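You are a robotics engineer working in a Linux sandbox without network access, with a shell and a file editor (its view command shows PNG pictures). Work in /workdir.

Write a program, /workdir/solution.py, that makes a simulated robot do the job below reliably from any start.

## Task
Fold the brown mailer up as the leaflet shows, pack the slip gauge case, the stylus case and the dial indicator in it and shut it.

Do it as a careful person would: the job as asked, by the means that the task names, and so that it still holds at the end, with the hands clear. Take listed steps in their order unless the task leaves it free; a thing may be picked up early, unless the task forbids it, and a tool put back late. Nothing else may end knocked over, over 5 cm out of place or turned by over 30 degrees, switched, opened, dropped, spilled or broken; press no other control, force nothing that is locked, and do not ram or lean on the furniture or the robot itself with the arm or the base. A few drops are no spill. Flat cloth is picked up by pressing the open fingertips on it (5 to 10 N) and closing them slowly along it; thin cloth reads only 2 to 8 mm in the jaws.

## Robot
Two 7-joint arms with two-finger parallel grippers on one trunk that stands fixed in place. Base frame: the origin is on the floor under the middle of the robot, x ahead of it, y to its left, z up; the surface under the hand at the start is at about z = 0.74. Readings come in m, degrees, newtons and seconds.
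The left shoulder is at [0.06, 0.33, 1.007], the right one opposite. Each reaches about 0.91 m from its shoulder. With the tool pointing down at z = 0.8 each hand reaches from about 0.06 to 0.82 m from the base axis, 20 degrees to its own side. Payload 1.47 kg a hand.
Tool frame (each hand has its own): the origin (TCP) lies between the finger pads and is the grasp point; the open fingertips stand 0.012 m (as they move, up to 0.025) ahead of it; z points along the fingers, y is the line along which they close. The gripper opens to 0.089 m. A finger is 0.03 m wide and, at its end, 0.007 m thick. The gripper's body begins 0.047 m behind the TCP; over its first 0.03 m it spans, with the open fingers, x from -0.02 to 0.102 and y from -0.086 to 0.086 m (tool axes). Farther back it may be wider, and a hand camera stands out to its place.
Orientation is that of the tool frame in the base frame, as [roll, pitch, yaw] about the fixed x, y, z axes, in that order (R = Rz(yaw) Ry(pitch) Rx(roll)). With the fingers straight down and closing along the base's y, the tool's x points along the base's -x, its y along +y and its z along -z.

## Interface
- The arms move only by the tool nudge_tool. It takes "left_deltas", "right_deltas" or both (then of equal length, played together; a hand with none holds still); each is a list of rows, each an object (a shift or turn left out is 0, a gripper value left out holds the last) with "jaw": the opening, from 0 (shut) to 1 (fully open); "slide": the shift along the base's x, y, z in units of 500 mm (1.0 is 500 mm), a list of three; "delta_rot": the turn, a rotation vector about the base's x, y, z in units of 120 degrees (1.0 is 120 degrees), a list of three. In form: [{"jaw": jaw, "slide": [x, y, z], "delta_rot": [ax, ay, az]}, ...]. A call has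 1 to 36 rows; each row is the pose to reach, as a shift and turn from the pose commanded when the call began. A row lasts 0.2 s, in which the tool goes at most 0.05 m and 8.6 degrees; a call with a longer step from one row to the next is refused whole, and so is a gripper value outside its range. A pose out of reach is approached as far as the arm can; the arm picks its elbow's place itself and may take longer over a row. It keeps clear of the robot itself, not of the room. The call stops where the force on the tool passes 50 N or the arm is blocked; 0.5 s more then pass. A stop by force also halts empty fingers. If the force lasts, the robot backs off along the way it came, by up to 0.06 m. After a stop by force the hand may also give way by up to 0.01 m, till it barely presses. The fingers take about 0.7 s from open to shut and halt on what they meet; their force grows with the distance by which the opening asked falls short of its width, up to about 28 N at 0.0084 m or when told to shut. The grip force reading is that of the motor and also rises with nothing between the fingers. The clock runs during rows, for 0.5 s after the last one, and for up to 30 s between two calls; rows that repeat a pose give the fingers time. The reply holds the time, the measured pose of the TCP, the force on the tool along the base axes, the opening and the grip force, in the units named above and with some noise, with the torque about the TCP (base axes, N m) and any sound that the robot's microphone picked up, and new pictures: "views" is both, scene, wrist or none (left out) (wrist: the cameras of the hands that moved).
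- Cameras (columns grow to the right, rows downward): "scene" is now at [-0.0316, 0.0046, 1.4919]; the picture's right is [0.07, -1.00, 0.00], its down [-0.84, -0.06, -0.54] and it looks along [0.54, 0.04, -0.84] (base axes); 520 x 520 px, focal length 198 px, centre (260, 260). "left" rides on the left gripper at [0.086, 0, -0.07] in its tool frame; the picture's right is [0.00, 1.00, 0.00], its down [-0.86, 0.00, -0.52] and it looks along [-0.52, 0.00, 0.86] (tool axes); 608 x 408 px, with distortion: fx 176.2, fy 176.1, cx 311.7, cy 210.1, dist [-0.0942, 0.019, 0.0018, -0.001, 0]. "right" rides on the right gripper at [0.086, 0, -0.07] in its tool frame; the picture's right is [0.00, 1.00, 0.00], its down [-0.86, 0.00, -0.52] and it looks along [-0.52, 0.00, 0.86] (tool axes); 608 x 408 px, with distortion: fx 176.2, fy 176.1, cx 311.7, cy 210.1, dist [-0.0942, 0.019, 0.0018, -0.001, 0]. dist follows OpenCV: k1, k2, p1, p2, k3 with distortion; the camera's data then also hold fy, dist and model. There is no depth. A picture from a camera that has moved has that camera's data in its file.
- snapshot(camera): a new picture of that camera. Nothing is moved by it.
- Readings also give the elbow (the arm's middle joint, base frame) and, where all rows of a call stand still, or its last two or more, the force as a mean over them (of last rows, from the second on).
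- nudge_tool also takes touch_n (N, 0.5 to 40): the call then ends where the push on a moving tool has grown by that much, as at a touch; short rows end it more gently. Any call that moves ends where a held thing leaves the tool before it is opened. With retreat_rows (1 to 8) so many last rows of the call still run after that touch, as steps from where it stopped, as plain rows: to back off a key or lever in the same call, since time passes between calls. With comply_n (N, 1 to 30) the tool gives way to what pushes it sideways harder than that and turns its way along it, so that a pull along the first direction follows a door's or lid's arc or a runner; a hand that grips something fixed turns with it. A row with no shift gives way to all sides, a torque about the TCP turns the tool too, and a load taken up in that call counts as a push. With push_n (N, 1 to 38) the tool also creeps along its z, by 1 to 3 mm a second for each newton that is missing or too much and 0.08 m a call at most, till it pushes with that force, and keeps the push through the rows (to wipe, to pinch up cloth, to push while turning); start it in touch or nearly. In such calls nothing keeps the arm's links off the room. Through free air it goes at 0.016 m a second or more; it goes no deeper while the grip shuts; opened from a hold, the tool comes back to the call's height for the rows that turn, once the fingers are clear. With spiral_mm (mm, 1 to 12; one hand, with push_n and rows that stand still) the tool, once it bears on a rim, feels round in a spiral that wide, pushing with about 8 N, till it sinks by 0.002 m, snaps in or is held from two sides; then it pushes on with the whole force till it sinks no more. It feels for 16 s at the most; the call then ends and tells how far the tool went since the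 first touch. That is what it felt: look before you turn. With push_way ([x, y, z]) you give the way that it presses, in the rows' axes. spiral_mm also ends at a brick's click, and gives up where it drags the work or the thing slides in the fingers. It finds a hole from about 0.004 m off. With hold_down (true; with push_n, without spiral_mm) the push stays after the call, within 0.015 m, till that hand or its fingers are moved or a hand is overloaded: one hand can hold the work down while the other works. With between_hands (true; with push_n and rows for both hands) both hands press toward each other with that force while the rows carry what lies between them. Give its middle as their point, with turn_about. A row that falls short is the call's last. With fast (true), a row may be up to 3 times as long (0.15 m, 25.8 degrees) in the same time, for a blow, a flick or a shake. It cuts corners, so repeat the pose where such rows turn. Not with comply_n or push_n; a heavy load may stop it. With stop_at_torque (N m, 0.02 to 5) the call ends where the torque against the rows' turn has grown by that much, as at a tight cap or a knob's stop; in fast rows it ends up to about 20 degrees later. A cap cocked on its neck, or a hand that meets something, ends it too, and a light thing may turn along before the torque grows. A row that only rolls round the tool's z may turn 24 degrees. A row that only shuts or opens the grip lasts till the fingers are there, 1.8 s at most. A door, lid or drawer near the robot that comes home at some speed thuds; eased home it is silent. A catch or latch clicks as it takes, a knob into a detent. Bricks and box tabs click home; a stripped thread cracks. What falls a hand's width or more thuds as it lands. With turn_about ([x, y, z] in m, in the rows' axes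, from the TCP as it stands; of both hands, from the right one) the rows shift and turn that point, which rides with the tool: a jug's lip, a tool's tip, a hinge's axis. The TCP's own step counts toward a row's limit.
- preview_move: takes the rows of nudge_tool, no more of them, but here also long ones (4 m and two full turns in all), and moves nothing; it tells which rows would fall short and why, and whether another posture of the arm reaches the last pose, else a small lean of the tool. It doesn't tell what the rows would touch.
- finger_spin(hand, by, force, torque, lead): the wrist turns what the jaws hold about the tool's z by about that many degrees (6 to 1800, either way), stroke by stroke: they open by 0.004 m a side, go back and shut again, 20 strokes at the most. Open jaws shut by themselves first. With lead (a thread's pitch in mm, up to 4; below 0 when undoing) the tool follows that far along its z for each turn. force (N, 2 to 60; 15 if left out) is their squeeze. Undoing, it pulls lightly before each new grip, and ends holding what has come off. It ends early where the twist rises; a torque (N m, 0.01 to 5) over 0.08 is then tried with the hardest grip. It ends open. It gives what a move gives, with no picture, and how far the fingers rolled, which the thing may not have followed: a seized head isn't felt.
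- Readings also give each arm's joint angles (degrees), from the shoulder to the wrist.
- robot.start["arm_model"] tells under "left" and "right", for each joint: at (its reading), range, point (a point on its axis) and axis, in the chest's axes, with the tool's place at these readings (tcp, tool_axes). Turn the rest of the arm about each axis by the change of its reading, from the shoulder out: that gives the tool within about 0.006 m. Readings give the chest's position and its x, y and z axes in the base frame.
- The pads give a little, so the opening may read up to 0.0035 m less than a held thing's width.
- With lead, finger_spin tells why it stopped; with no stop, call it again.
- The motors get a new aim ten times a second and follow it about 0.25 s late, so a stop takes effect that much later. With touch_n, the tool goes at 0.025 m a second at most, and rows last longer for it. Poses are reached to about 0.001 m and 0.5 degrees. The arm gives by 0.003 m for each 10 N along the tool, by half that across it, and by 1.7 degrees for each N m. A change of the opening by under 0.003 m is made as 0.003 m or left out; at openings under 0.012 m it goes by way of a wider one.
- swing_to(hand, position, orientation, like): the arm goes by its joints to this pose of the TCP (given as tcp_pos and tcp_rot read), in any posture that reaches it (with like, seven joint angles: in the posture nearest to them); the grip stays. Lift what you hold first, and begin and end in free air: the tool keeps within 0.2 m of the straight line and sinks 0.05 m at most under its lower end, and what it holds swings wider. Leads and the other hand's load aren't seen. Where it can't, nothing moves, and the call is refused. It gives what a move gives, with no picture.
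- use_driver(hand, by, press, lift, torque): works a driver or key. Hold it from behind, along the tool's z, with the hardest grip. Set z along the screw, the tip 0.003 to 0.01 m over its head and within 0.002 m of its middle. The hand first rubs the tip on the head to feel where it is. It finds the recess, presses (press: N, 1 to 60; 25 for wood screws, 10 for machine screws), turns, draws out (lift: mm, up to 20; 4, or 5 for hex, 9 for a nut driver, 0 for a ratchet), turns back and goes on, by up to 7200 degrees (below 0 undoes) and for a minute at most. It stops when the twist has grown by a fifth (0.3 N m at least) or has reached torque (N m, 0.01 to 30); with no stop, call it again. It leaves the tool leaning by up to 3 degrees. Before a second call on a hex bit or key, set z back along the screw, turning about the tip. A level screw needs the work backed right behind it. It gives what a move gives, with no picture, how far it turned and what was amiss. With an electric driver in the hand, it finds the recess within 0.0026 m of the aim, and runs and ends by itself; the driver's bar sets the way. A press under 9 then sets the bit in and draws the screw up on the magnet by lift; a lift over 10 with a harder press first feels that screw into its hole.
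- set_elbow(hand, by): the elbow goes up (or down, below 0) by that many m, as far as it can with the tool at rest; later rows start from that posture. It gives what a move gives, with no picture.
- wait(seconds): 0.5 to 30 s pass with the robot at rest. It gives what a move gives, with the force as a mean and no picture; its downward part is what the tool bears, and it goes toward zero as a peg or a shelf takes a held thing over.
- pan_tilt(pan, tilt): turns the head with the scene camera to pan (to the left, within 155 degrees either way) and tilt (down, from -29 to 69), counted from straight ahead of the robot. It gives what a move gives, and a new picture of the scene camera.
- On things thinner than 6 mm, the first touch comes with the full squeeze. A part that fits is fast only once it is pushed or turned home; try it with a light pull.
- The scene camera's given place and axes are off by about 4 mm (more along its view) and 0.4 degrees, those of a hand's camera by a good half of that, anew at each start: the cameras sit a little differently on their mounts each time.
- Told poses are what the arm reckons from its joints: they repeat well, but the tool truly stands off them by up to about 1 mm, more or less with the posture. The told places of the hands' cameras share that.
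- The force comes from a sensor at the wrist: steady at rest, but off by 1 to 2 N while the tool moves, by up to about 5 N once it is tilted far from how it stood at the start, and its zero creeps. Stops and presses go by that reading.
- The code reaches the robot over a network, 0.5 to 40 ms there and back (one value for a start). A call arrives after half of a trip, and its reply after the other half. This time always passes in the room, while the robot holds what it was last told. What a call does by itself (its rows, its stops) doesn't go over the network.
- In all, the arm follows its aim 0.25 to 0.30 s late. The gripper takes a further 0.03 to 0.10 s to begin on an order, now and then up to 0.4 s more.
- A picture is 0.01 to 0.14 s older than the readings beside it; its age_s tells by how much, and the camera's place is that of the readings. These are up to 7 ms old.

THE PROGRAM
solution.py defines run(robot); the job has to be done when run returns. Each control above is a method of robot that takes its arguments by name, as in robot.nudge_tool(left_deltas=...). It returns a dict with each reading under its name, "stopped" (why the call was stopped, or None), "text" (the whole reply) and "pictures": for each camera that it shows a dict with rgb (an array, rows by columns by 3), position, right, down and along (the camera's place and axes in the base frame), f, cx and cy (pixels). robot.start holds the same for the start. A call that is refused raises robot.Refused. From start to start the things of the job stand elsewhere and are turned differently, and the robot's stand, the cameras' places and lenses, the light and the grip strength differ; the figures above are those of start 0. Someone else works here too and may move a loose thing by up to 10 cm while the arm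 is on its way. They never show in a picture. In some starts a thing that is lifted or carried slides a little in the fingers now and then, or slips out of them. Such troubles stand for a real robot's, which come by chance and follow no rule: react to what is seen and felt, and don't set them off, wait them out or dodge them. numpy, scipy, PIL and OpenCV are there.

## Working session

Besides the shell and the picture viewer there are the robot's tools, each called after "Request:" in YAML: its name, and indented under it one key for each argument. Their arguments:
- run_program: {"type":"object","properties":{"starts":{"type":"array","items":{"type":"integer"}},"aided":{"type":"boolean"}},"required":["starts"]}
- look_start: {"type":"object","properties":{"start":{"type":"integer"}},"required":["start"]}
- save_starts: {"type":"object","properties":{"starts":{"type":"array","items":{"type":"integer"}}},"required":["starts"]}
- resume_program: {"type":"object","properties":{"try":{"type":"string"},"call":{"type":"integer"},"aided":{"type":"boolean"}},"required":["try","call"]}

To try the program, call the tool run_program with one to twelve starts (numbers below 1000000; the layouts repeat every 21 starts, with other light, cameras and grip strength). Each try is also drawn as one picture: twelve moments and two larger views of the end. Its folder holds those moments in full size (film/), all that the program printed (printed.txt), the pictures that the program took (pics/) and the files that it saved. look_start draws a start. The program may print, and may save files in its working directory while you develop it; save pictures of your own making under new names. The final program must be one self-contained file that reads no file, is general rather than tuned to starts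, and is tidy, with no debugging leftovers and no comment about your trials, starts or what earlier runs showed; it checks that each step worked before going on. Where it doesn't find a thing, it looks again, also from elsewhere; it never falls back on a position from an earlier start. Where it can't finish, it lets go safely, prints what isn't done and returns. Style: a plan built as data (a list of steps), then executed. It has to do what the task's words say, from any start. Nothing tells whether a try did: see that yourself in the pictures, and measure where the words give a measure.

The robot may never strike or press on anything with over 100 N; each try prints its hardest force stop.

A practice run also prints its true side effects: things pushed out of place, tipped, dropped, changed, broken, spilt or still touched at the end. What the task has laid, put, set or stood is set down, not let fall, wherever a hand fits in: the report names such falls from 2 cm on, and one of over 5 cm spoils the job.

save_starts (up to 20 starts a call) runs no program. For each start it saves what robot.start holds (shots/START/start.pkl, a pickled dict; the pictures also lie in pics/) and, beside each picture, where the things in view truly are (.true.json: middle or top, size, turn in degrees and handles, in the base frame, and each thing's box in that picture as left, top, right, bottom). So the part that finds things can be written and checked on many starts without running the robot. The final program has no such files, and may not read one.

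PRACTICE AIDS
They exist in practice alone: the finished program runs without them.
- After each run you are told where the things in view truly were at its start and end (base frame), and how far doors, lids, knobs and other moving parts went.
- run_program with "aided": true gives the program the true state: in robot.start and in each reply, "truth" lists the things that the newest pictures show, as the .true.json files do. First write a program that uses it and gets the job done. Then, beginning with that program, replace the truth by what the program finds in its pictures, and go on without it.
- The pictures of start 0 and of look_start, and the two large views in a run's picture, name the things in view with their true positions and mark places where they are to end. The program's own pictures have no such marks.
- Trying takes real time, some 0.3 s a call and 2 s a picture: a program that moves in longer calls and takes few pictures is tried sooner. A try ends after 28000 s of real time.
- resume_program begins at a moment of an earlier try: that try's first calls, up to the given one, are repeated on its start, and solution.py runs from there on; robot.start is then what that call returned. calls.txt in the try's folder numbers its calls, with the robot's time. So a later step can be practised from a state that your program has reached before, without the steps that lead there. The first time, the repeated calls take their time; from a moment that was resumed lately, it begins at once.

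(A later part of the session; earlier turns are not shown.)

```bash
cd /workdir/src; cat c_arms.py
```

```text
# ---------------------------------------------------------------- the arms

def aim(along, camera):
    """The tool's axes with the fingers pointing along that way and the camera on that side."""
    z = unit(along)
    x = unit(np.asarray(camera, float) - z * (z @ np.asarray(camera, float)))
    return np.stack([x, np.cross(z, x), z], 1)


def from_side(s, lean):
    return aim([-s * sin(lean), 0, -cos(lean)], [-s * cos(lean), 0, sin(lean)])


def from_front(lean):
    return aim([0, sin(lean), -cos(lean)], [0, -cos(lean), -sin(lean)])


def tips_ahead(opening):
    return np.sqrt(55.0 ** 2 - (opening / 2 - 9) ** 2) - 29.9


DOWN = aim(-UP, [-1, 0, 0])
STAY = (None, None, None)
POSTURES = {
    'elbow up': (22, 9, 6, 119, -4, 49, -149),
    'elbow out': (-90, 75, 84, 135, -47, 52, -155),
    'over the wing': (-34, 50, 101, 83, -50, 104, -164),
    'level': (-26, 22, 28, 135, 86, 80, -19),
    'camera out': (20, 0, 10, 110, 0, 70, 110),
}


class Linkage:
    """The kinematics of one arm."""

    def __init__(self, start, hand):
        model = start['arm_model'][hand]
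        chest = rigid(np.array(start['chest axes']).T, np.array(start['chest position']) * 1000)
        self.at = np.array(model['at'])
        self.low, self.high = np.array(model['range']).T
        self.points = carry(chest, np.array(model['point']) * 1000)
        self.shoulder = self.points[1, :2]
        self.axes = np.array([chest[:3, :3] @ unit(a) for a in model['axis']])
        self.cross = np.array([np.cross(np.eye(3), a) for a in self.axes])
        tool = Rotation.from_matrix(np.array(model['tool_axes']).T).as_matrix()
        self.tool = chest @ rigid(tool, np.array(model['tcp']) * 1000)

    def forward(self, q):
        """The tool's pose, and a point and the direction of each joint's axis."""
        angles = (q - self.at)[:, None, None]
        turns = np.eye(3) + sin(angles) * self.cross + (1 - cos(angles)) * self.cross @ self.cross
        R, p, points, axes = np.eye(3), np.zeros(3), [], []
        for point, axis, step in zip(self.points, self.axes, turns):
            points.append(R @ point + p)
            axes.append(R @ axis)
            R = R @ step
            p = points[-1] - R @ point
        return R @ self.tool[:3, 3] + p, R @ self.tool[:3, :3], np.array(points), np.array(axes)

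    def solve(self, q, p, R):
        """The posture nearest to q that reaches the pose."""
        for _ in range(40):
            here, facing, points, axes = self.forward(q)
            error = np.concatenate([(p - here) / 300, np.radians(twist(R, facing))])
            miss = length(error)
            if miss < 1e-3:
                break
            J = np.hstack([np.cross(axes, here - points) / 300, axes]).T
            for _ in range(2):
                step = np.degrees(J.T @ np.linalg.solve(J @ J.T + 1e-3 * np.eye(6), error * min(1, 0.4 / miss)))
                blocked = ((q <= self.low) & (step < 0)) | ((q >= self.high) & (step > 0))
                if not blocked.any():
                    break
                J = J * ~blocked
            q = np.clip(q + step, self.low, self.high)
        return q


class Arms:
    """Moves the hands through points, each a position, an orientation and an opening, or None for no change."""

    def __init__(self, robot):
        self.robot, self.last = robot, robot.start
        self.clicks = 0
        self.carried = {}
        self.goal = {hand: self.pose(hand) for hand in HANDS}
        self.links = {hand: Linkage(robot.start, hand) for hand in HANDS}

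    def pose(self, hand):
        return (np.array(self.last[hand + '_tcp_pos']) * 1000,
                Rotation.from_euler('xyz', self.last[hand + '_tcp_rot'], degrees=True).as_matrix())

    def force(self, hand):
        return np.array(self.last[hand + '_contact_force'])

    def opening(self, hand):
        return self.last[hand + '_gripper_width'] * 1000

    def joints(self, hand):
        return np.array(self.last[hand + '_joint angles'])

    def sync(self, *hands):
        self.goal.update({hand: self.pose(hand) for hand in hands})

    def note(self, reply):
        self.last = reply
        self.clicks += sum(line.count('click') for line in reply['text'].split('\n') if line.startswith('heard'))

    def wait(self, seconds):
        self.note(self.robot.wait(seconds=seconds))

    def within(self, hand, spot, reach):
        """The spot, drawn in till it is no further than that from the shoulder."""
        arm = spot[:2] - self.links[hand].shoulder
        return spot[:2] - unit(arm) * max(0, length(arm) - reach)

    def swing(self, hand, posture, R):
        """Changes the arm's posture, high up and away from the work."""
        p = np.array([420, -220 * SIDE[hand], TABLE + 330])
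        here = self.goal[hand][0]
        if here[2] < p[2] - 40:
            self.move({hand: [(np.array([*self.within(hand, here, 630), p[2] - 40]), None, None)]})
        like = self.links[hand].solve(np.array(POSTURES[posture], float), p, R)
        self.note(self.robot.swing_to(hand=hand, position=(p / 1000).tolist(), like=like.tolist(),
                                      orientation=Rotation.from_matrix(R).as_euler('xyz', degrees=True).tolist()))
        self.sync(hand)
        dbg('SWING', hand, posture, like.round(), self.joints(hand), self.last['t'], self.last['stopped'])  #D
        require(length(self.goal[hand][0] - p) < 30, f'the {hand} arm did not get into its posture')

    def rows(self, paths, step):
        """The paths cut into rows that the hands go through together."""
        rows = {hand: [(*self.goal[hand], None)] for hand in paths}
        for index in range(max(map(len, paths.values()))):
            legs = {}
            for hand, path in paths.items():
                (p0, R0, _), (p, R, jaw) = rows[hand][-1], path[index] if index < len(path) else STAY
                legs[hand] = (p0, R0, np.zeros(3) if p is None else p - p0, np.zeros(3) if R is None else twist(R, R0), jaw)
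            count = max(1, *(int(np.ceil(max(length(leg[2]) / step, length(leg[3]) / 8.3))) for leg in legs.values()))
            for hand, (p0, R0, shift, roll, jaw) in legs.items():
                rows[hand] += [(p0 + shift * k / count, twisted(roll * k / count) @ R0, jaw) for k in range(1, count + 1)]
        return {hand: path[1:] for hand, path in rows.items()}

    def deltas(self, hand, rows):
        p0, R0 = self.goal[hand]
        return [{'slide': ((p - p0) / 500).tolist(), 'delta_rot': (twist(R, R0) / 120).tolist(),
                 **({} if jaw is None else {'jaw': float(np.clip(jaw / FULL, 0, 1))})} for p, R, jaw in rows]

    def move(self, paths, step=40, **options):
        """Tells whether the hands came to the end of their paths, and not to a touch."""
        restarts = 0
        while any(paths.values()):
            rows = self.rows(paths, step)
            self.note(self.robot.nudge_tool(**{hand + '_deltas': self.deltas(hand, rows[hand][:36]) for hand in rows}, **options))
            stopped, done = self.last['stopped'], 36
            if stopped:
                dbg('STOP', stopped) if 'as much' not in stopped else None  #D
                self.sync(*(HANDS if 'left the tool' in stopped else rows))
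            else:
                for hand in rows:
                    self.arrive(hand, *rows[hand][:36][-1][:2], pushing='push_n' in options)
            for hand, name in self.carried.items():
                require(self.opening(hand) > ITEMS[name].width - 9, f'the {name} slipped out of the fingers')
            if stopped and 'left the tool' in stopped and restarts < 6:
                row = re.search(r'row (\d+)', stopped)
                done, restarts = int(row.group(1)) - 1 if row else 0, restarts + 1
            elif stopped:
                require('touch_n' in options, stopped)
                return False
            paths = {hand: rows[hand][done:] for hand in rows}
        return True

    def arrive(self, hand, p, R, pushing):
        """Keeps track of the pose that the next rows count from."""
        here, facing = self.pose(hand)
        miss, askew, give = length(here - p), length(twist(facing, R)), length(self.force(hand))
        require(pushing or (miss < 20 + give and askew < 6), f'the {hand} hand fell short by {miss:.0f} mm and {askew:.0f} degrees')
        astray = pushing or miss > 1.0 + 0.8 * give or askew > 0.8 + 0.5 * give
        self.goal[hand] = (here, facing) if astray else (p, R)
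        dbg('  astray', hand, (here - p).round(1), round(askew, 1), round(give, 1), self.last['t']) if astray and not pushing and miss + askew > 3 else None  #D
```

```bash
cd /workdir/src; cat d_vision.py
```

```text
# ---------------------------------------------------------------- seeing

def sample(image, uv):
    """The image's values at these pixels; 0 outside it."""
    flat = np.clip(uv.reshape(-1, 2), -9, 9999).astype(np.float32)
    rows = np.vstack([flat, np.zeros((-len(flat) % 512 + 512, 2), np.float32)]).reshape(-1, 512, 2)
    return cv2.remap(image, rows, None, cv2.INTER_LINEAR).ravel()[:len(flat)].reshape(uv.shape[:-1])


class View:
    """One picture without its distortion. Its tone is -1 on the table, 1 on card and near 0 on grey things."""

    def __init__(self, picture, camera, casts, mounts):
        self.camera, self.mounts = camera, mounts
        self.told = np.array(picture['position']) * 1000
        self.axes = np.array([picture[k] for k in ('right', 'down', 'along')], float)
        self.focal = np.array([picture['f'], picture.get('fy', picture['f'])])
        self.centre = np.array([picture['cx'], picture['cy']], float)
        rgb = np.asarray(picture['rgb'], np.float32)
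        if picture.get('dist') is not None:
            lens = lambda centre: np.array([[self.focal[0], 0, centre[0]], [0, self.focal[1], centre[1]], [0, 0, 1]])
            maps = cv2.initUndistortRectifyMap(lens(self.centre), np.array(picture['dist'], float), None, lens(self.centre + 30),
                                               (rgb.shape[1] + 60, rgb.shape[0] + 60), cv2.CV_32FC1)
            rgb, self.centre = cv2.remap(rgb, *maps, cv2.INTER_LINEAR), self.centre + 30
        red, green, _ = cv2.split(cv2.GaussianBlur(rgb, (0, 0), 0.6))
        teal = (red < 0.92 * green) & (green > 60)
        if teal.mean() > 0.08 or camera not in casts:
            casts[camera] = 0.8 / np.median(red[teal] / green[teal]) if teal.any() else 1.0
        self.bright = red * np.float32(casts[camera])
        self.tone = (self.bright - green) / (self.bright + green + 8) / 0.103

    def project(self, points):
        """The pixels of these points, far outside the picture for those behind the camera."""
        shift, on_hand, of_arm = self.mounts[self.camera]
        seen = ((points - self.told) @ (twisted(of_arm) @ self.axes.T) - shift) @ twisted(on_hand)
        depth = seen[..., 2:]
        return np.where(depth > 10, self.centre + self.focal * seen[..., :2] / np.maximum(depth, 10), -1e4)

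    def cover(self, parts):
        """The pixels that these convex parts cover, and the two corners of each edge round each of them."""
        mask = np.zeros(self.tone.shape, np.float32)
        edges, first = [np.zeros((0, 2), int)], 0
        for part in parts:
            uv = self.project(part)
            if np.abs(uv).max() < 3000:
                hull = cv2.convexHull(uv.astype(np.float32), returnPoints=False).ravel()
                cv2.fillConvexPoly(mask, np.round(uv[hull] * 8).astype(np.int32), 1, shift=3)
                edges.append(first + np.stack([hull, np.roll(hull, -1)], 1))
            first += len(part)
        return mask, np.vstack(edges)

    def silhouette(self, parts):
        """Pixels along the outline of the parts, with the outward direction and the edge of each."""
        mask, edges = self.cover(parts)
        a, b = self.project(np.vstack(parts))[edges.T]
        sizes = np.linalg.norm(b - a, axis=1)
        counts = np.diff(np.floor(np.cumsum(sizes) / 3), prepend=0).astype(int)
        which = np.repeat(np.arange(len(edges)), counts)
        share = (np.arange(len(which)) - (np.cumsum(counts) - counts)[which] + 0.5) / counts[which]
        pixels = a[which] + (b - a)[which] * share[:, None]
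        outward = (b - a)[which][:, ::-1] * (1, -1) / sizes[which, None]
        keep = ((sample(mask, pixels + 2 * outward) + sample(mask, pixels + 4 * outward) < 0.1)
                & (sample(mask, pixels - 3 * outward) > 0.9))
        return pixels[keep], outward[keep], edges[which[keep]]

    def marks(self, parts, levels, reach):
        """Where, within reach of the outline of the parts, the tone falls through these levels."""
        pixels, outward, edges = self.silhouette(parts)
        offsets = np.arange(-reach - 2.5, reach + 3, 0.5)
        tones = sample(self.tone, pixels[:, None] + offsets[:, None] * outward[:, None])
        high, middle, low = levels
        inner, outer = tones[:, 5:-6], tones[:, 6:-5]
        found = (inner >= middle) & (outer < middle) & (tones[:, :-11] > high) & (tones[:, 11:] < low)
        shifts = np.where(found, offsets[5:-6] + 0.5 * (inner - middle) / np.maximum(inner - outer, 1e-6), 99)
        shift = shifts[np.arange(len(shifts)), np.abs(shifts).argmin(1)]
        keep = shift < 99
        return (pixels + shift[:, None] * outward)[keep], edges[keep]

    def votes(self, parts, levels):
        """How many places along the outline of the parts bear it out, and how many speak against it."""
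        pixels, outward, _ = self.silhouette(parts)
        inside, outside = (sample(self.tone, pixels + way * outward) for way in (-2.5, 2.5))
        return np.array([((inside > levels[0]) & (outside < levels[2])).sum(),
                         ((inside < -0.6) | (outside > levels[1] + 0.8)).sum()])

    def misses(self, corners, marks):
        pixels, edges = marks
        a, b = self.project(corners)[edges.T]
        along, off = b - a, pixels - a
        return (along[:, 0] * off[:, 1] - along[:, 1] * off[:, 0]) / (np.linalg.norm(along, axis=1) + 1e-9)


def fit(views, shape, guess, spread, levels=CARD_EDGE, reaches=(10, 6, 3, 2)):
    """The values, about guess, with which the outline of shape(values) suits the views best, and their uncertainty."""
    guess, spread = np.array(guess, float), np.array(spread, float)
    values = guess.copy()
    for reach in reaches:
        parts = shape(values)
        marks = [view.marks(parts, levels, reach) for view in views]

        def misses(values):
            corners = np.vstack(shape(values))
            return np.concatenate([view.misses(corners, found) for view, found in zip(views, marks)])
        now = misses(values)
        slopes = np.stack([(misses(values + step) - now) / 0.05 for step in 0.05 * np.eye(len(values))], 1)
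        change = np.zeros(len(values))
        for scale in (1, 0.5, 0.3, 0.25, 0.25):
            weights = 0.1 / (1 + ((now + slopes @ change) / (scale * reach)) ** 2)
            normal = slopes.T * weights @ slopes + np.diag(spread ** -2)
            change = -np.linalg.solve(normal, slopes.T * weights @ now + (values - guess) / spread ** 2)
        values += change
    return values, np.sqrt(np.diag(np.linalg.inv(normal)))


def votes(views, parts, levels=CARD_EDGE):
    return sum(view.votes(parts, levels) for view in views)


def merit(views, parts, levels=CARD_EDGE):
    return votes(views, parts, levels) @ (1, -1)


def search(views, specks, worth, around, span, steps, count=1):
    """Places, within span of around, at which the specks of a thing fall on the pixels of most worth, each with their mean worth."""
    maps = [worth(view).astype(np.float32) for view in views]

    def scored(around, span, step):
        xs, ys, yaws = (c + d * np.arange(-(s // d), s // d + 1) for c, s, d in zip(around, span, step))
        shifts = at_height(lattice(xs, ys), TABLE)[:, None]
        scores = [sum(sample(image, view.project(specks @ turn(UP, yaw).T + shifts)).sum(1) for view, image in zip(views, maps))
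                  for yaw in yaws]
        return lattice(xs, ys, yaws), np.transpose(scores).ravel()
    coarse, fine = np.array(steps)
    places, scores = scored(around, span, coarse)
    for _ in range(count):
        best = places[scores.argmax()]
        scores[(np.abs(places - best) < 2.5 * coarse).all(1)] = -np.inf
        near, worths = scored(best, coarse, fine)
        yield near[worths.argmax()], worths.max() / len(specks) / len(views)


def search_mailer(views, folds, around, span):
    specks = np.vstack(mailer_parts((0, 0, 0), folds, SPECKS)) - TABLE * UP
    worth = lambda view: np.interp(view.tone, (-0.9, -0.3, 0.5, 0.9), (-1.5, 0, 0, 1))
    return [place for place, _ in search(views, specks, worth, around, span, [(25, 25, 10), (6, 6, 2.5)], count=5)]


class Chart:
    """The table top as the views show it, in cells of the base frame."""
    CELL = 4
    XS, YS = np.arange(200, 1000, CELL), np.arange(-760, 760, CELL)
    CELLS = lattice(XS, YS).reshape(len(XS), len(YS), 2)

    def __init__(self, views):
        seen = np.any([sample(view.tone, view.project(at_height(self.CELLS, TABLE))) < -0.6 for view in views], 0)
        self.bare = cv2.morphologyEx(seen.astype(np.uint8), cv2.MORPH_OPEN, np.ones((3, 3), np.uint8))
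        require(self.bare.mean() > 0.1, 'the table is not in view')
        self.front = self.XS[self.bare.mean(1) > 0.2].min()
        self.right, self.left = self.YS[self.bare.mean(0) > 0.2][[0, -1]]

    def add(self, parts):
        """Counts the cells under and closely round these parts as table, as far as the table goes."""
        under = np.zeros_like(self.bare)
        for part in parts:
            cells = (part[:, 1::-1] - (self.YS[0], self.XS[0])) / self.CELL
            cv2.fillConvexPoly(under, cv2.convexHull(np.round(cells).astype(np.int32)), 1)
        self.bare |= cv2.dilate(under, np.ones((9, 9), np.uint8)) & (self.XS >= self.front)[:, None]

    def free(self, points):
        """For each point, whether no more than the table and the things of the job is there."""
        cells = (points[..., 1::-1] - (self.YS[0], self.XS[0])) / self.CELL
        return sample(self.bare.astype(np.float32), cells) > 0.5

    def near(self, place, radius):
        return (self.bare > 0) & (np.linalg.norm(self.CELLS - place[:2], axis=2) < radius)

    @classmethod
    def candidates(cls, views, item, mailer, allowed):
        """Allowed cells where the item's colour lies with table or mailer all round it, the likeliest first."""
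        def disc(radius):
            offsets = lattice(*[np.arange(-20, 21) * cls.CELL] * 2)
            return (np.linalg.norm(offsets, axis=1) <= radius).reshape(41, 41).astype(np.float32)
        core, ring = disc(0.6 * item.radius), disc(item.radius + 22) - disc(item.radius + 8)
        scores = []
        for view in views:
            uv = view.project(at_height(cls.CELLS, TABLE + item.top))
            tone, covered = sample(view.tone, uv), sample(view.cover(mailer)[0], uv) > 0.5
            like = (tone > item.tones[0]) & (tone < item.tones[1]) & ~covered & (sample(view.bright, uv) > 45)
            share = lambda mask, kernel: cv2.filter2D(mask.astype(np.float32), -1, kernel / kernel.sum())
            scores.append(share(like, core) * share((tone < -0.55) | covered, ring) ** 2)
        score = (np.max(scores, 0) + np.mean(scores, 0)) * allowed
        for _ in range(3):
            if score.max() < 0.12:
                return
            best = cls.CELLS[np.unravel_index(score.argmax(), score.shape)]
            score[np.linalg.norm(cls.CELLS - best, axis=2) < 50] = 0
            yield best


def fit_item(views, item, around):
    """The item's place near around, with its stem along x if it has one; None if its outline is not there."""
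    low, high = item.tones
    worth = lambda view: np.where(view.tone < -0.6, -1, np.where((view.tone > low) & (view.tone < high), 1, 0.3))
    guess, _ = next(search(views, at_height(filling(item.outline, 6), item.top), worth, (*around[:2], 0),
                           (21, 21, 0 if item.stem else 90), [(7, 7, 15), (2, 2, 3)]))
    place, _ = fit(views, item.parts, guess, (15, 15, 0.1 if item.stem else 20), item.edge, (6, 4, 3, 2))
    agree, against = votes(views, item.parts(place), item.edge)
    if agree < 0.3 * max(len(view.silhouette(item.parts(place))[0]) for view in views) or against > 0.7 * agree:
        return None
    if item.stem:
        yaws = np.arange(0, 360, 3)
        line = lambda aside: np.array([carry(lying([*place[:2], yaw]), lattice(range(29, item.stem - 3, 2), [aside], [8])) for yaw in yaws])
        tone = lambda aside: sum(np.minimum(sample(view.tone, view.project(line(aside))), 0.3).mean(1) for view in views)
        place[2] = yaws[(tone(0) - np.maximum(tone(-7), tone(7))).argmax()]
    return place


def find_item(views, item, mailer, allowed):
    for around in Chart.candidates(views, item, mailer, allowed):
        place = fit_item(views, item, around)
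        if place is not None:
            return place
    return None


def find_packed(views, item, box, folds):
    """The item's place in the frame of the open box, or None if the hand cameras don't show it there."""
    low, high = item.tints
    panels = dict(zip(PANELS, mailer_parts(box, folds)))
    room = carry(lying(box), at_height(rectangle(-88, 88, -58, 58), CARD + item.top))

    def worth(view):
        hidden = view.cover([panels['front wall'], panels[f'{view.camera} inner wall']])[0]
        return np.where(hidden, -0.1, np.where((view.tone > low) & (view.tone < high) & (view.cover([room])[0] > 0), 1, -0.4))
    place, score = next(search(views, at_height(filling(item.outline, 3), CARD + item.top), worth, box,
                               (36, 66, 0 if item.stem else 90), [(6, 6, 15), (1, 1, 3)]))
    place = np.array([*carry(np.linalg.inv(lying(box)), [*place[:2], TABLE])[:2], place[2] - box[2]])
    dbg('  inbox', place.round(), round(score, 2))  #D
    return place if score > 0.25 else None


class Eyes:
    """The three cameras, with their colour casts and their mounts: a shift and a twist on the hand, and a twist of the arm."""

    def __init__(self, robot):
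        self.robot = robot
        self.casts = {}
        self.mounts = {camera: np.zeros((3, 3)) for camera in ('scene', *HANDS)}

    def views(self, *cameras):
        return [View(self.robot.snapshot(camera=camera)['pictures'][camera], camera, self.casts, self.mounts) for camera in cameras]

    def calibrate(self, views, place):
        """Fits the mounts of the hand cameras to views of the flat blank; tells whether they agree."""
        def shape(values):
            self.mounts.update(zip(HANDS, values[3:].reshape(2, 3, 3)))
            return mailer_parts(values[:3], {})
        values, _ = fit(views, shape, [*place, *np.zeros(18)], [10, 10, 4, *np.repeat([2.5, 0.3, 0.2] * 2, 3)], reaches=(10, 8, 6, 4, 3, 2))
        if all(agree > 3 * against for agree, against in (view.votes(shape(values), CARD_EDGE) for view in views)):
            return True
        shape(np.zeros(21))
        return False
```

```bash
cd /workdir/src; sed -n 1,400p e_job.py
```

```text
# ---------------------------------------------------------------- the job

SQUARE = -90.0
PIVOT = np.array([0., 30, 0])
SLIP = 0.6
ELBOW_ROOM = rectangle(-380, 390, -190, 150), rectangle(0, 390, 150, 285)
LOOKOUTS = ((420, 220, 330), (560, 330, 300), (380, 420, 280), (600, 150, 330))
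EASY_REACH = 650
AT_REST, LEANING, NEARLY_UPRIGHT, UPRIGHT = 67, 76, 88.5, 89
PACKING_LEAN = 10
CLEAR_OF_FLAPS = np.array([-86, -54]), np.array([86, 62])
LID_TILT = 55


class Job:
    def __init__(self, robot):
        self.arms, self.eyes = Arms(robot), Eyes(robot)
        self.place = self.site = self.chart = None
        self.folds = {name: 0 for name in PANELS}
        self.lying = {}
        self.slid = 0

    # -------- moving in the mailer's frame

    @property
    def axes(self):
        return turn(UP, self.place[2])

    def at(self, tip, R, opening=0., on=np.eye(4)):
        """The point that puts the fingertips there, in the mailer's frame as moved by on."""
        T = lying(self.place) @ on
        R = T[:3, :3] @ R
        return carry(T, tip) - R[:, 2] * tips_ahead(opening), R, opening

    def panel(self, name, **folds):
        return folded({**self.folds, **{key.replace('_', ' '): angle for key, angle in folds.items()}})[name]

    def tip(self, hand):
        p, R = self.arms.pose(hand)
        return carry(np.linalg.inv(lying(self.place)), p + R[:, 2] * tips_ahead(self.arms.opening(hand)))

    def shifted(self, hand, by, jaw=None):
        return self.arms.goal[hand][0] + self.axes @ np.asarray(by, float), None, jaw

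    def moved(self, hand, T):
        p, R = self.arms.goal[hand]
        return carry(T, p), T[:3, :3] @ R, None

    def go(self, hand, *points, **options):
        return self.arms.move({hand: points}, **options)

    def press(self, hand, force, way=-UP, rows=5, **options):
        self.go(hand, *[STAY] * rows, push_n=force, push_way=(self.axes @ unit(way)).tolist(), **options)

    def hold_down(self, hand, spot, R, force=22):
        low = CARD + 15 * abs(R[2, 0]) + 4 * abs(R[2, 1])
        self.go(hand, self.at([*spot, low + 30], R), self.at([*spot, low + 2], R))
        self.go(hand, self.at([*spot, low - 5], R), touch_n=3, step=1.4)
        self.press(hand, force, hold_down=True, rows=3)

    def lift(self, *hands, by=45):
        self.arms.move({hand: [self.shifted(hand, by * UP), STAY] for hand in hands})
        self.arms.sync(*hands)

    def vantage(self, hand):
        return self.at([SIDE[hand] * 145, -60, 180], from_front(0) @ turn(UP, 15 * SIDE[hand]), FULL)

    def aside(self, hand):
        return self.at([SIDE[hand] * 290, -40, 200], from_front(0) @ turn(UP, 35 * SIDE[hand]), FULL)

    def elbows_up(self):
        for hand in HANDS:
            self.arms.swing(hand, 'elbow up', self.lookout(hand, *LOOKOUTS[0])[1])

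    def recentre(self, hand):
        """Draws the mailer, which that hand holds, to the work place."""
        self.go(hand, self.moved(hand, lying(self.site) @ np.linalg.inv(lying(self.place))), step=15)
        self.place = self.site.copy()

    # -------- looking

    def parts(self):
        return mailer_parts(self.place, self.folds)

    def locate(self, views, free=()):
        """Finds the mailer and the angles of the free folds in the views; tells whether they bear that out."""
        def shape(values):
            return mailer_parts(values[:3], {**self.folds, **dict(zip(free, values[3:]))})

        def guesses():
            angles = [self.folds[name] for name in free]
            if self.place is not None:
                yield [[*self.place, *angles]] + [[*self.place, angle, *angles[1:]] for angle in range(5, 90, 20) if free]
                yield [[*place, *angles] for place in search_mailer(views, self.folds, self.place, (125, 125, 40))]
            yield [[*place, *angles] for place in search_mailer(views, self.folds, (560, -40, 0), (200, 275, 180))]
        for group in guesses():
            fits = [fit(views, shape, guess, [12, 12, 5] + [8] * len(free)) for guess in group]
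            values, doubt = max(fits, key=lambda found: merit(views, shape(found[0])))
            agree, against = votes(views, shape(values))
            dbg('  fit', len(group), values.round(1), doubt.round(1), agree, against)  #D
            if agree > 50 and agree > 3.5 * against and doubt[:3].max() < 2:
                self.place = np.array([*values[:2], wrapped(values[2])])
                self.folds.update(zip(free, values[3:]))
                return True
        return False

    def look(self, *hands, free=()):
        """Looks at the mailer from above with these hands, and again from higher up if it isn't found."""
        self.arms.move({hand: [self.vantage(hand), STAY] for hand in hands})
        views = self.eyes.views(*hands)
        if not self.locate(views, free):
            self.arms.move({hand: [self.shifted(hand, [SIDE[hand] * 60, -30, 110]), STAY] for hand in hands})
            views = self.eyes.views('scene', *hands)
            require(self.locate(views, free), 'the mailer is not to be seen in the state that it should be in')
        st(self, 'looked', look=True)  #D
        return views

    def note_items(self, views, names, radius=160):
        """Notes where these things lie, within that radius of where they were; gives those that the views don't show."""
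        found = {name: find_item(views, ITEMS[name], self.parts(), self.chart.near(self.lying[name], radius) if name in self.lying else 1)
                 for name in names}
        self.lying.update({name: place for name, place in found.items() if place is not None})
        dbg('  items', {n[:4]: None if p is None else p.round() for n, p in found.items()})  #D
        return [name for name, place in found.items() if place is None]

    def lookout(self, hand, x, y, height):
        return np.array([x, -SIDE[hand] * y, TABLE + height]), turn(UP, -15 * SIDE[hand]) @ DOWN, FULL

    def seek(self, name):
        for lookout, radius in zip(LOOKOUTS, (160, 160, 400, 1000)):
            for hand in HANDS:
                self.go(hand, *self.detour(hand, self.lookout(hand, *lookout)), STAY)
            if not self.note_items(self.eyes.views('scene', *HANDS), [name], radius):
                return
        raise Trouble(f'the {name} is not to be seen')

    def survey(self):
        """Finds the blank, the things to pack and a work place that is clear of the leaflet."""
        views = [View(picture, camera, self.eyes.casts, self.eyes.mounts) for camera, picture in self.arms.robot.start['pictures'].items()]
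        self.lying = {}
        self.elbows_up()
        for lookout in LOOKOUTS:
            self.arms.move({hand: [self.lookout(hand, *lookout), STAY] for hand in HANDS})
            fresh = self.eyes.views('scene', *HANDS)
            views += fresh
            if self.locate(fresh):
                break
        else:
            raise Trouble('the blank is not to be seen')
        self.eyes.calibrate(fresh, self.place)
        st(self, 'surveyed', look=True)  #D
        for name in self.note_items(fresh, ITEMS):
            self.seek(name)
        self.chart = Chart(views)
        self.chart.add(self.parts() + [ITEMS[name].parts(place)[0] for name, place in self.lying.items()])
        needed = at_height(np.vstack([filling(rectangle(-420, 420, -60, 155), 15), filling(rectangle(-170, 170, 155, 260), 15),
                                      filling(rectangle(-105, 105, 260, 330), 15)]), 0)
        sites = [np.array([x, y, SQUARE]) for x in range(460, 531, 5) for y in range(-120, 41, 10) if x > self.chart.front + 75]
        require(sites, 'the table is too far away')
        self.site = min(sites, key=lambda site: length((site[:2] - (495, -10)) * (1, 0.6))
                        + 20 * (~self.chart.free(carry(lying(site), needed))).sum())
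        dbg('site', self.site, self.chart.front, (~self.chart.free(carry(lying(self.site), needed))).sum())  #D

    # -------- making room and sliding the blank to the work place

    def route(self):
        """The places through which the blank slides to the work place, the way round that keeps clear of the leaflet."""
        start, end = (carry(lying(place), PIVOT)[:2] for place in (self.place, self.site))
        short = wrapped(self.site[2] - self.place[2])
        routes = []
        for by in (short, short - np.sign(short) * 360) if abs(short) > 120 else (short,):
            shares = np.linspace(0, 1, 25)
            yaws = self.place[2] + by * shares
            routes.append(np.array([[*(start + (end - start) * share - (turn(UP, yaw) @ PIVOT)[:2]), yaw] for share, yaw in zip(shares, yaws)]))

        def hindrances(route):
            specks = np.vstack([part for place in route for part in mailer_parts(place, {}, SPECKS)])
            return (~self.chart.free(specks[specks[:, 0] > self.chart.front + 10])).sum() + 0.2 * np.ptp(route[:, 2])
        return min(routes, key=hindrances)

    def taken(self):
        """Points of the table that the blank or the hands are going to sweep."""
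        room = at_height(np.vstack([filling(zone, 25) for zone in ELBOW_ROOM]), 0)
        swept = [part for place in self.route()[::2] for part in mailer_parts(place, {}, SPECKS)]
        return np.vstack([carry(lying(self.site), room), *swept])[:, :2]

    def in_the_way(self, name, taken):
        item = ITEMS[name]
        outline = np.vstack([item.outline, [item.stem, 0]])
        corners = carry(lying(self.lying[name]), at_height(outline, 0))[:, :2]
        return np.linalg.norm(corners[:, None] - taken, axis=2).min() < 20 or length(self.from_shoulder(self.lying[name])) > EASY_REACH

    def hand_for(self, place):
        return 'left' if place[1] > self.site[1] else 'right'

    def from_shoulder(self, place):
        return place[:2] - self.arms.links[self.hand_for(place)].shoulder

    def park(self, name, taken):
        """Sets the thing down at the nearest spot that is out of the way."""
        spots = lattice(np.arange(max(self.chart.front + 60, 380), 720, 15), np.arange(self.chart.right + 50, self.chart.left - 50, 10))
        around = at_height(filling(rectangle(-45, 90, -45, 45), 15), 0)
        others = [place[:2] for other, place in self.lying.items() if other != name]
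        spots = [spot for spot in spots if np.linalg.norm(taken - spot, axis=1).min() > 78 and length(self.from_shoulder(spot)) < EASY_REACH - 15
                 and all(length(spot - other) > 115 for other in others) and self.chart.free(around + [*spot, 0]).all()]
        require(spots, f'there is no room to put the {name} aside')
        spot = min(spots, key=lambda spot: length(spot - self.lying[name][:2]) + 0.5 * length(spot - (520, 0)))
        hand, _, lean = self.pick(name, outward=True)
        place = np.array([*spot, -SIDE[hand] * 55])
        above, near, lowest = (self.grip(name, place, lean, height) for height in (26, 7, -4))
        self.go(hand, self.shifted(hand, 26 * UP), *self.round_to(hand, above), near, step=30)
        self.set_down(hand, name, lowest, 8)
        self.lying[name] = place
        self.lift(hand, by=70)
        st(self, 'parked')  #D

    def stroke(self):
        """Slides the blank a part of its way under two fingertips, which go further than it does."""
        route = self.route()
        start, end = (carry(lying(place), PIVOT) for place in (route[0], route[-1]))
        by = route[-1, 2] - route[0, 2]
        share = 1 / np.ceil(max(abs(by) / 48, length(end - start) / 70)) / SLIP
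        shift, by = (end - start) * share, by * share

        def fingertip(hand, part, height):
            s = SIDE[hand]
            R = aim([0, s * sin(8), -cos(8)], [-cos(20), s * sin(20), 0])
            spot = start + shift * (part - 0.5 * (1 - SLIP)) + turn(UP, by * (part - 0.5)) @ [0, -s * 115, CARD + height]
            return spot - R[:, 2] * tips_ahead(0), R, 0
        parts = np.linspace(0, 1, 2 + int((length(shift) + 2 * abs(by)) / 12))[1:]
        push = dict(push_n=4, push_way=(-UP).tolist())
        self.arms.move({hand: [fingertip(hand, 0, 70), fingertip(hand, 0, 3)] for hand in HANDS})
        self.arms.move({hand: [STAY] * 3 for hand in HANDS}, **push)
        self.arms.move({hand: [(self.arms.goal[hand][0] + fingertip(hand, part, 0)[0] - fingertip(hand, 0, 0)[0], None, None) for part in parts]
                        for hand in HANDS}, **push)
        st(self, 'stroked', True)  #D
        self.lift(*HANDS, by=40)
        centre, yaw = start + shift * SLIP, self.place[2] + by * SLIP
        self.place = np.array([*(centre - turn(UP, yaw) @ PIVOT)[:2], yaw])

    def at_work_place(self):
        return length(self.place[:2] - self.site[:2]) < 20 and abs(wrapped(self.place[2] - SQUARE)) < 6

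    def make_room(self):
        """Puts aside what is in the way and slides the blank to the work place, looking again before each move."""
        for _ in range(16):
            self.arms.move({hand: [*self.round_to(hand, self.lookout(hand, 470, 230, 240)), STAY] for hand in HANDS})
            views = self.eyes.views(*HANDS)
            require(self.locate(views) or self.locate(self.eyes.views('scene', *HANDS)), 'the blank is not to be seen')
            st(self, 'seen', look=True)  #D
            self.note_items(views, ITEMS)
            taken = self.taken()
            blocking = [name for name in ITEMS if self.in_the_way(name, taken)]
            if blocking:
                self.park(max(blocking, key=lambda name: abs(self.lying[name][1])), taken)
            elif self.at_work_place():
                return
            else:
                self.stroke()
        raise Trouble('the blank does not come to the work place')

    def calibrate(self):
        """Learns how the hand cameras sit, from views of the blank with each hand turned two ways."""
        self.elbows_up()
        views = self.look(*HANDS)
        for hand in HANDS:
            s, other = SIDE[hand], OTHER[hand]
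            self.arms.move({hand: [self.at([s * 10, 30, 170], aim(-UP, [-s, 0.3, 0]), FULL), STAY, STAY], other: [self.aside(other)]})
            views += self.eyes.views(hand)
            self.go(hand, self.vantage(hand))
        require(self.eyes.calibrate(views, self.place), 'the views of the blank do not agree')
        dbg('mounts', [self.eyes.mounts[hand].round(1).tolist() for hand in HANDS])  #D

    # -------- the front and back walls

    def raise_front_wall(self):
        """Buckles the front wall up by its edge while the floor is held down, and bends it well past upright."""
        x, spot, forward = -30, (-15, 42), np.array([0., 1, 0])
        R, hold = from_front(0), aim([-0.6 * sin(25), -0.8 * sin(25), -cos(25)], [-0.9, 0.4, 0])
        edge = np.array([x, -HALF_Y - WALL, 0.4])

        def arc(angle):
            return np.array([0, -WALL * cos(angle), WALL * sin(angle)])

        def behind(angle):
            if angle < 90:
                return self.at([x, -HALF_Y - 15 - MID - WALL * cos(angle), np.interp(angle, (35, 90), (14, 45))], R)
            leaning = from_front(np.interp(angle, (100, 140), (0, 15)))
            return self.at(carry(self.panel('front wall', front_wall=angle), [x, -HALF_Y - 46, 0]) + 15 * leaning[:, 0], leaning)
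        self.look(*HANDS, free=['front wall'])
        flat = self.folds['front wall'] < 20
        if flat and not self.at_work_place():
            self.make_room()
            self.look(*HANDS)
        self.arms.move({'right': [self.at([60, 50, 110], hold), self.at([*spot, 50], hold)],
                        'left': [self.at(edge + [-70, -30, 110], R), self.at(edge - 24 * forward + 50 * UP, R)]})
        st(self, 'ready', True)  #D
        self.hold_down('right', spot, hold)
        if flat:
            self.go('left', self.at(edge - 20 * forward + 3 * UP, R), self.at(edge - 19 * forward + UP, R), self.at(edge - 18 * forward, R))
            self.go('left', self.at(edge - 8 * forward, R), touch_n=2, step=1.4)
            self.press('left', 13, forward)
            st(self, 'push')  #D
            for first, last in ((0, 12), (12, 27), (27, 45), (45, 66)):
                self.go('left', *[self.shifted('left', arc(angle) - arc(first)) for angle in np.linspace(first, last, 5)[1:]],
                        push_n=13, push_way=(self.axes @ -unit(arc((first + last) / 2 - 5))).tolist())
            st(self, 'arc')  #D
            self.go('left', self.shifted('left', [0, -20, -4]), self.shifted('left', [0, -42, -6]), STAY, step=12)
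            self.arms.sync('left')
            self.place[:2] += (self.axes @ (self.tip('right') - [*spot, 0]))[:2]
        self.go('left', self.at(edge - 18 * forward + 14 * UP, R), *[behind(angle) for angle in np.linspace(35, 137, 11)])
        st(self, 'over')  #D
        self.go('left', *[behind(angle) for angle in (120, 100, 80, 60)], self.at([x, -125, 95], R), step=25)
        self.lift('right', by=70)
        self.folds['front wall'] = AT_REST
        self.look(*HANDS, free=['front wall'])
        require(self.folds['front wall'] > 52, 'the front wall does not stay up')
        self.folds['front wall'] = min(self.folds['front wall'], AT_REST)

    def wall_pinch(self, hand, angle, depth=28, opening=0):
        """The point astride the front wall, with the hand leaning inward so that the wrist stays bent."""
        x, lean = {'left': (-35, -5), 'right': (62, 8)}[hand]
        R = aim([sin(lean), cos(lean), 0], [-SIDE[hand], 0, 0])
        return self.at([x, -HALF_Y - WALL + depth, MID], R, opening, self.panel('front wall', front_wall=angle))

    def take_front_wall(self, hand, angle):
        """Pinches the front wall, sets it to that angle and draws the mailer to the work place."""
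        first = self.folds['front wall'] + 9
        self.go(hand, self.wall_pinch(hand, first, -40, 40), self.wall_pinch(hand, first, 28, 40))
        self.go(hand, self.wall_pinch(hand, first))
        st(self, 'pinched', True)  #D
        require(1.5 < self.arms.opening(hand) < 6, 'the front wall is not between the fingers')
        self.place = self.site.copy()
        self.go(hand, self.wall_pinch(hand, angle), step=15)
        st(self, 'brought', True)  #D

    def leave_front_wall(self, hand):
        self.go(hand, self.wall_pinch(hand, LEANING), *[self.wall_pinch(hand, LEANING, 28, 40)] * 3, self.wall_pinch(hand, LEANING, -30, 40))

    def tilted(self, hand, angle, crease=HALF_X):
        """The point at which that hand has rolled the mailer onto a crease on its own side."""
        s = SIDE[hand]
        return self.moved(hand, about(carry(lying(self.place), [s * crease, 0, 0]), self.axes @ [0, s, 0], angle))

    def raise_back_wall(self):
        """Gets a finger under the lid and bends the back wall well past upright while the blank is held down."""
        def behind(angle):
            R = from_side(1, np.interp(angle, (12, 32), (66, 88)))
            on = self.panel('back wall', back_wall=angle)
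            face = on[:3, 2]
            return self.at(carry(on, [np.interp(angle, (20, 40), (100, 90)), HALF_Y + 145, 0]) - R[:, 0] * 15 * np.clip(face[2] * 4, -1, 1) - R[:, 1] * 5 * np.sign(face @ R[:, 1]), R)
        low = from_side(1, 66)
        self.look(*HANDS, free=['back wall', 'lid'])
        if self.folds['back wall'] < 25:
            self.go('right', self.at([220, 60, 150], from_side(1, 30)))
            self.take_front_wall('left', LEANING)
            self.go('right', self.at([200, 205, 80], low), self.at([170, 205, 18], low))
            st(self, 'beside', True)  #D
            self.go('left', self.tilted('left', 9, HALF_X + WALL))
            self.go('right', self.at([100, 205, 18], low))
            st(self, 'under')  #D
            self.leave_front_wall('left')
            self.go('left', self.at([-30, -10, 90], from_side(-1, 10)))
            self.hold_down('left', (-30, -10), from_side(-1, 10))
            st(self, 'hold', True)  #D
            self.go('right', *[behind(angle) for angle in (15, 25, 35, 45, 55, 64, 73, 82, 90, 80, 70, 60, 50, 38)])
            st(self, 'eased')  #D
            self.lift('left', by=100)
            self.folds['back wall'] = 39
            self.look('left', free=['back wall'])
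            require(self.folds['back wall'] > 25, 'the finger does not get under the lid')
        else:
            p, R, _ = behind(self.folds['back wall'] - 20)
            self.go('right', self.at([260, 0, 170], from_side(1, 40)), (p + self.axes @ [110, 0, 0], R, 0), (p, R, 0))
        self.go('left', self.at([-187, -10, 100], from_side(-1, 42)))
        self.hold_down('left', (-187, -10), from_side(-1, 42), 28)
        st(self, 'hold', True)  #D
        self.go('right', *[behind(angle) for angle in (*range(55, 136, 10), 141, 146, 150)])
        st(self, 'bent', True)  #D
        self.arms.wait(7)
        self.go('right', *[behind(angle) for angle in np.linspace(140, 70, 10)])
        self.go('right', self.shifted('right', [110, 10, 0]), self.at([240, 0, 170], from_side(1, 45)))
        self.lift('left', by=100)
        self.folds.update({'back wall': 78, 'lid': 5})
        self.look(*HANDS, free=['back wall', 'lid'])
        require(self.folds['back wall'] > 70, 'the back wall does not stay up')

    # -------- the ears

    def fold_ear(self, hand, wall):
        """Pushes the ear in from behind, then squeezes it flat against its wall so that it springs back to square.

        At the back wall the hand comes in tipped forward, so that its camera passes in front of the lid's wing.
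        Tells whether the fingers felt the ear on the wall.
        """
        s, w = SIDE[hand], {'front': -1, 'back': 1}[wall]
        on = folded({f'{wall} wall': UPRIGHT})[f'{wall} wall']
        R = aim([-s * sin(68), -w * cos(68), 0], [-s * cos(68), w * sin(68), 0])
```

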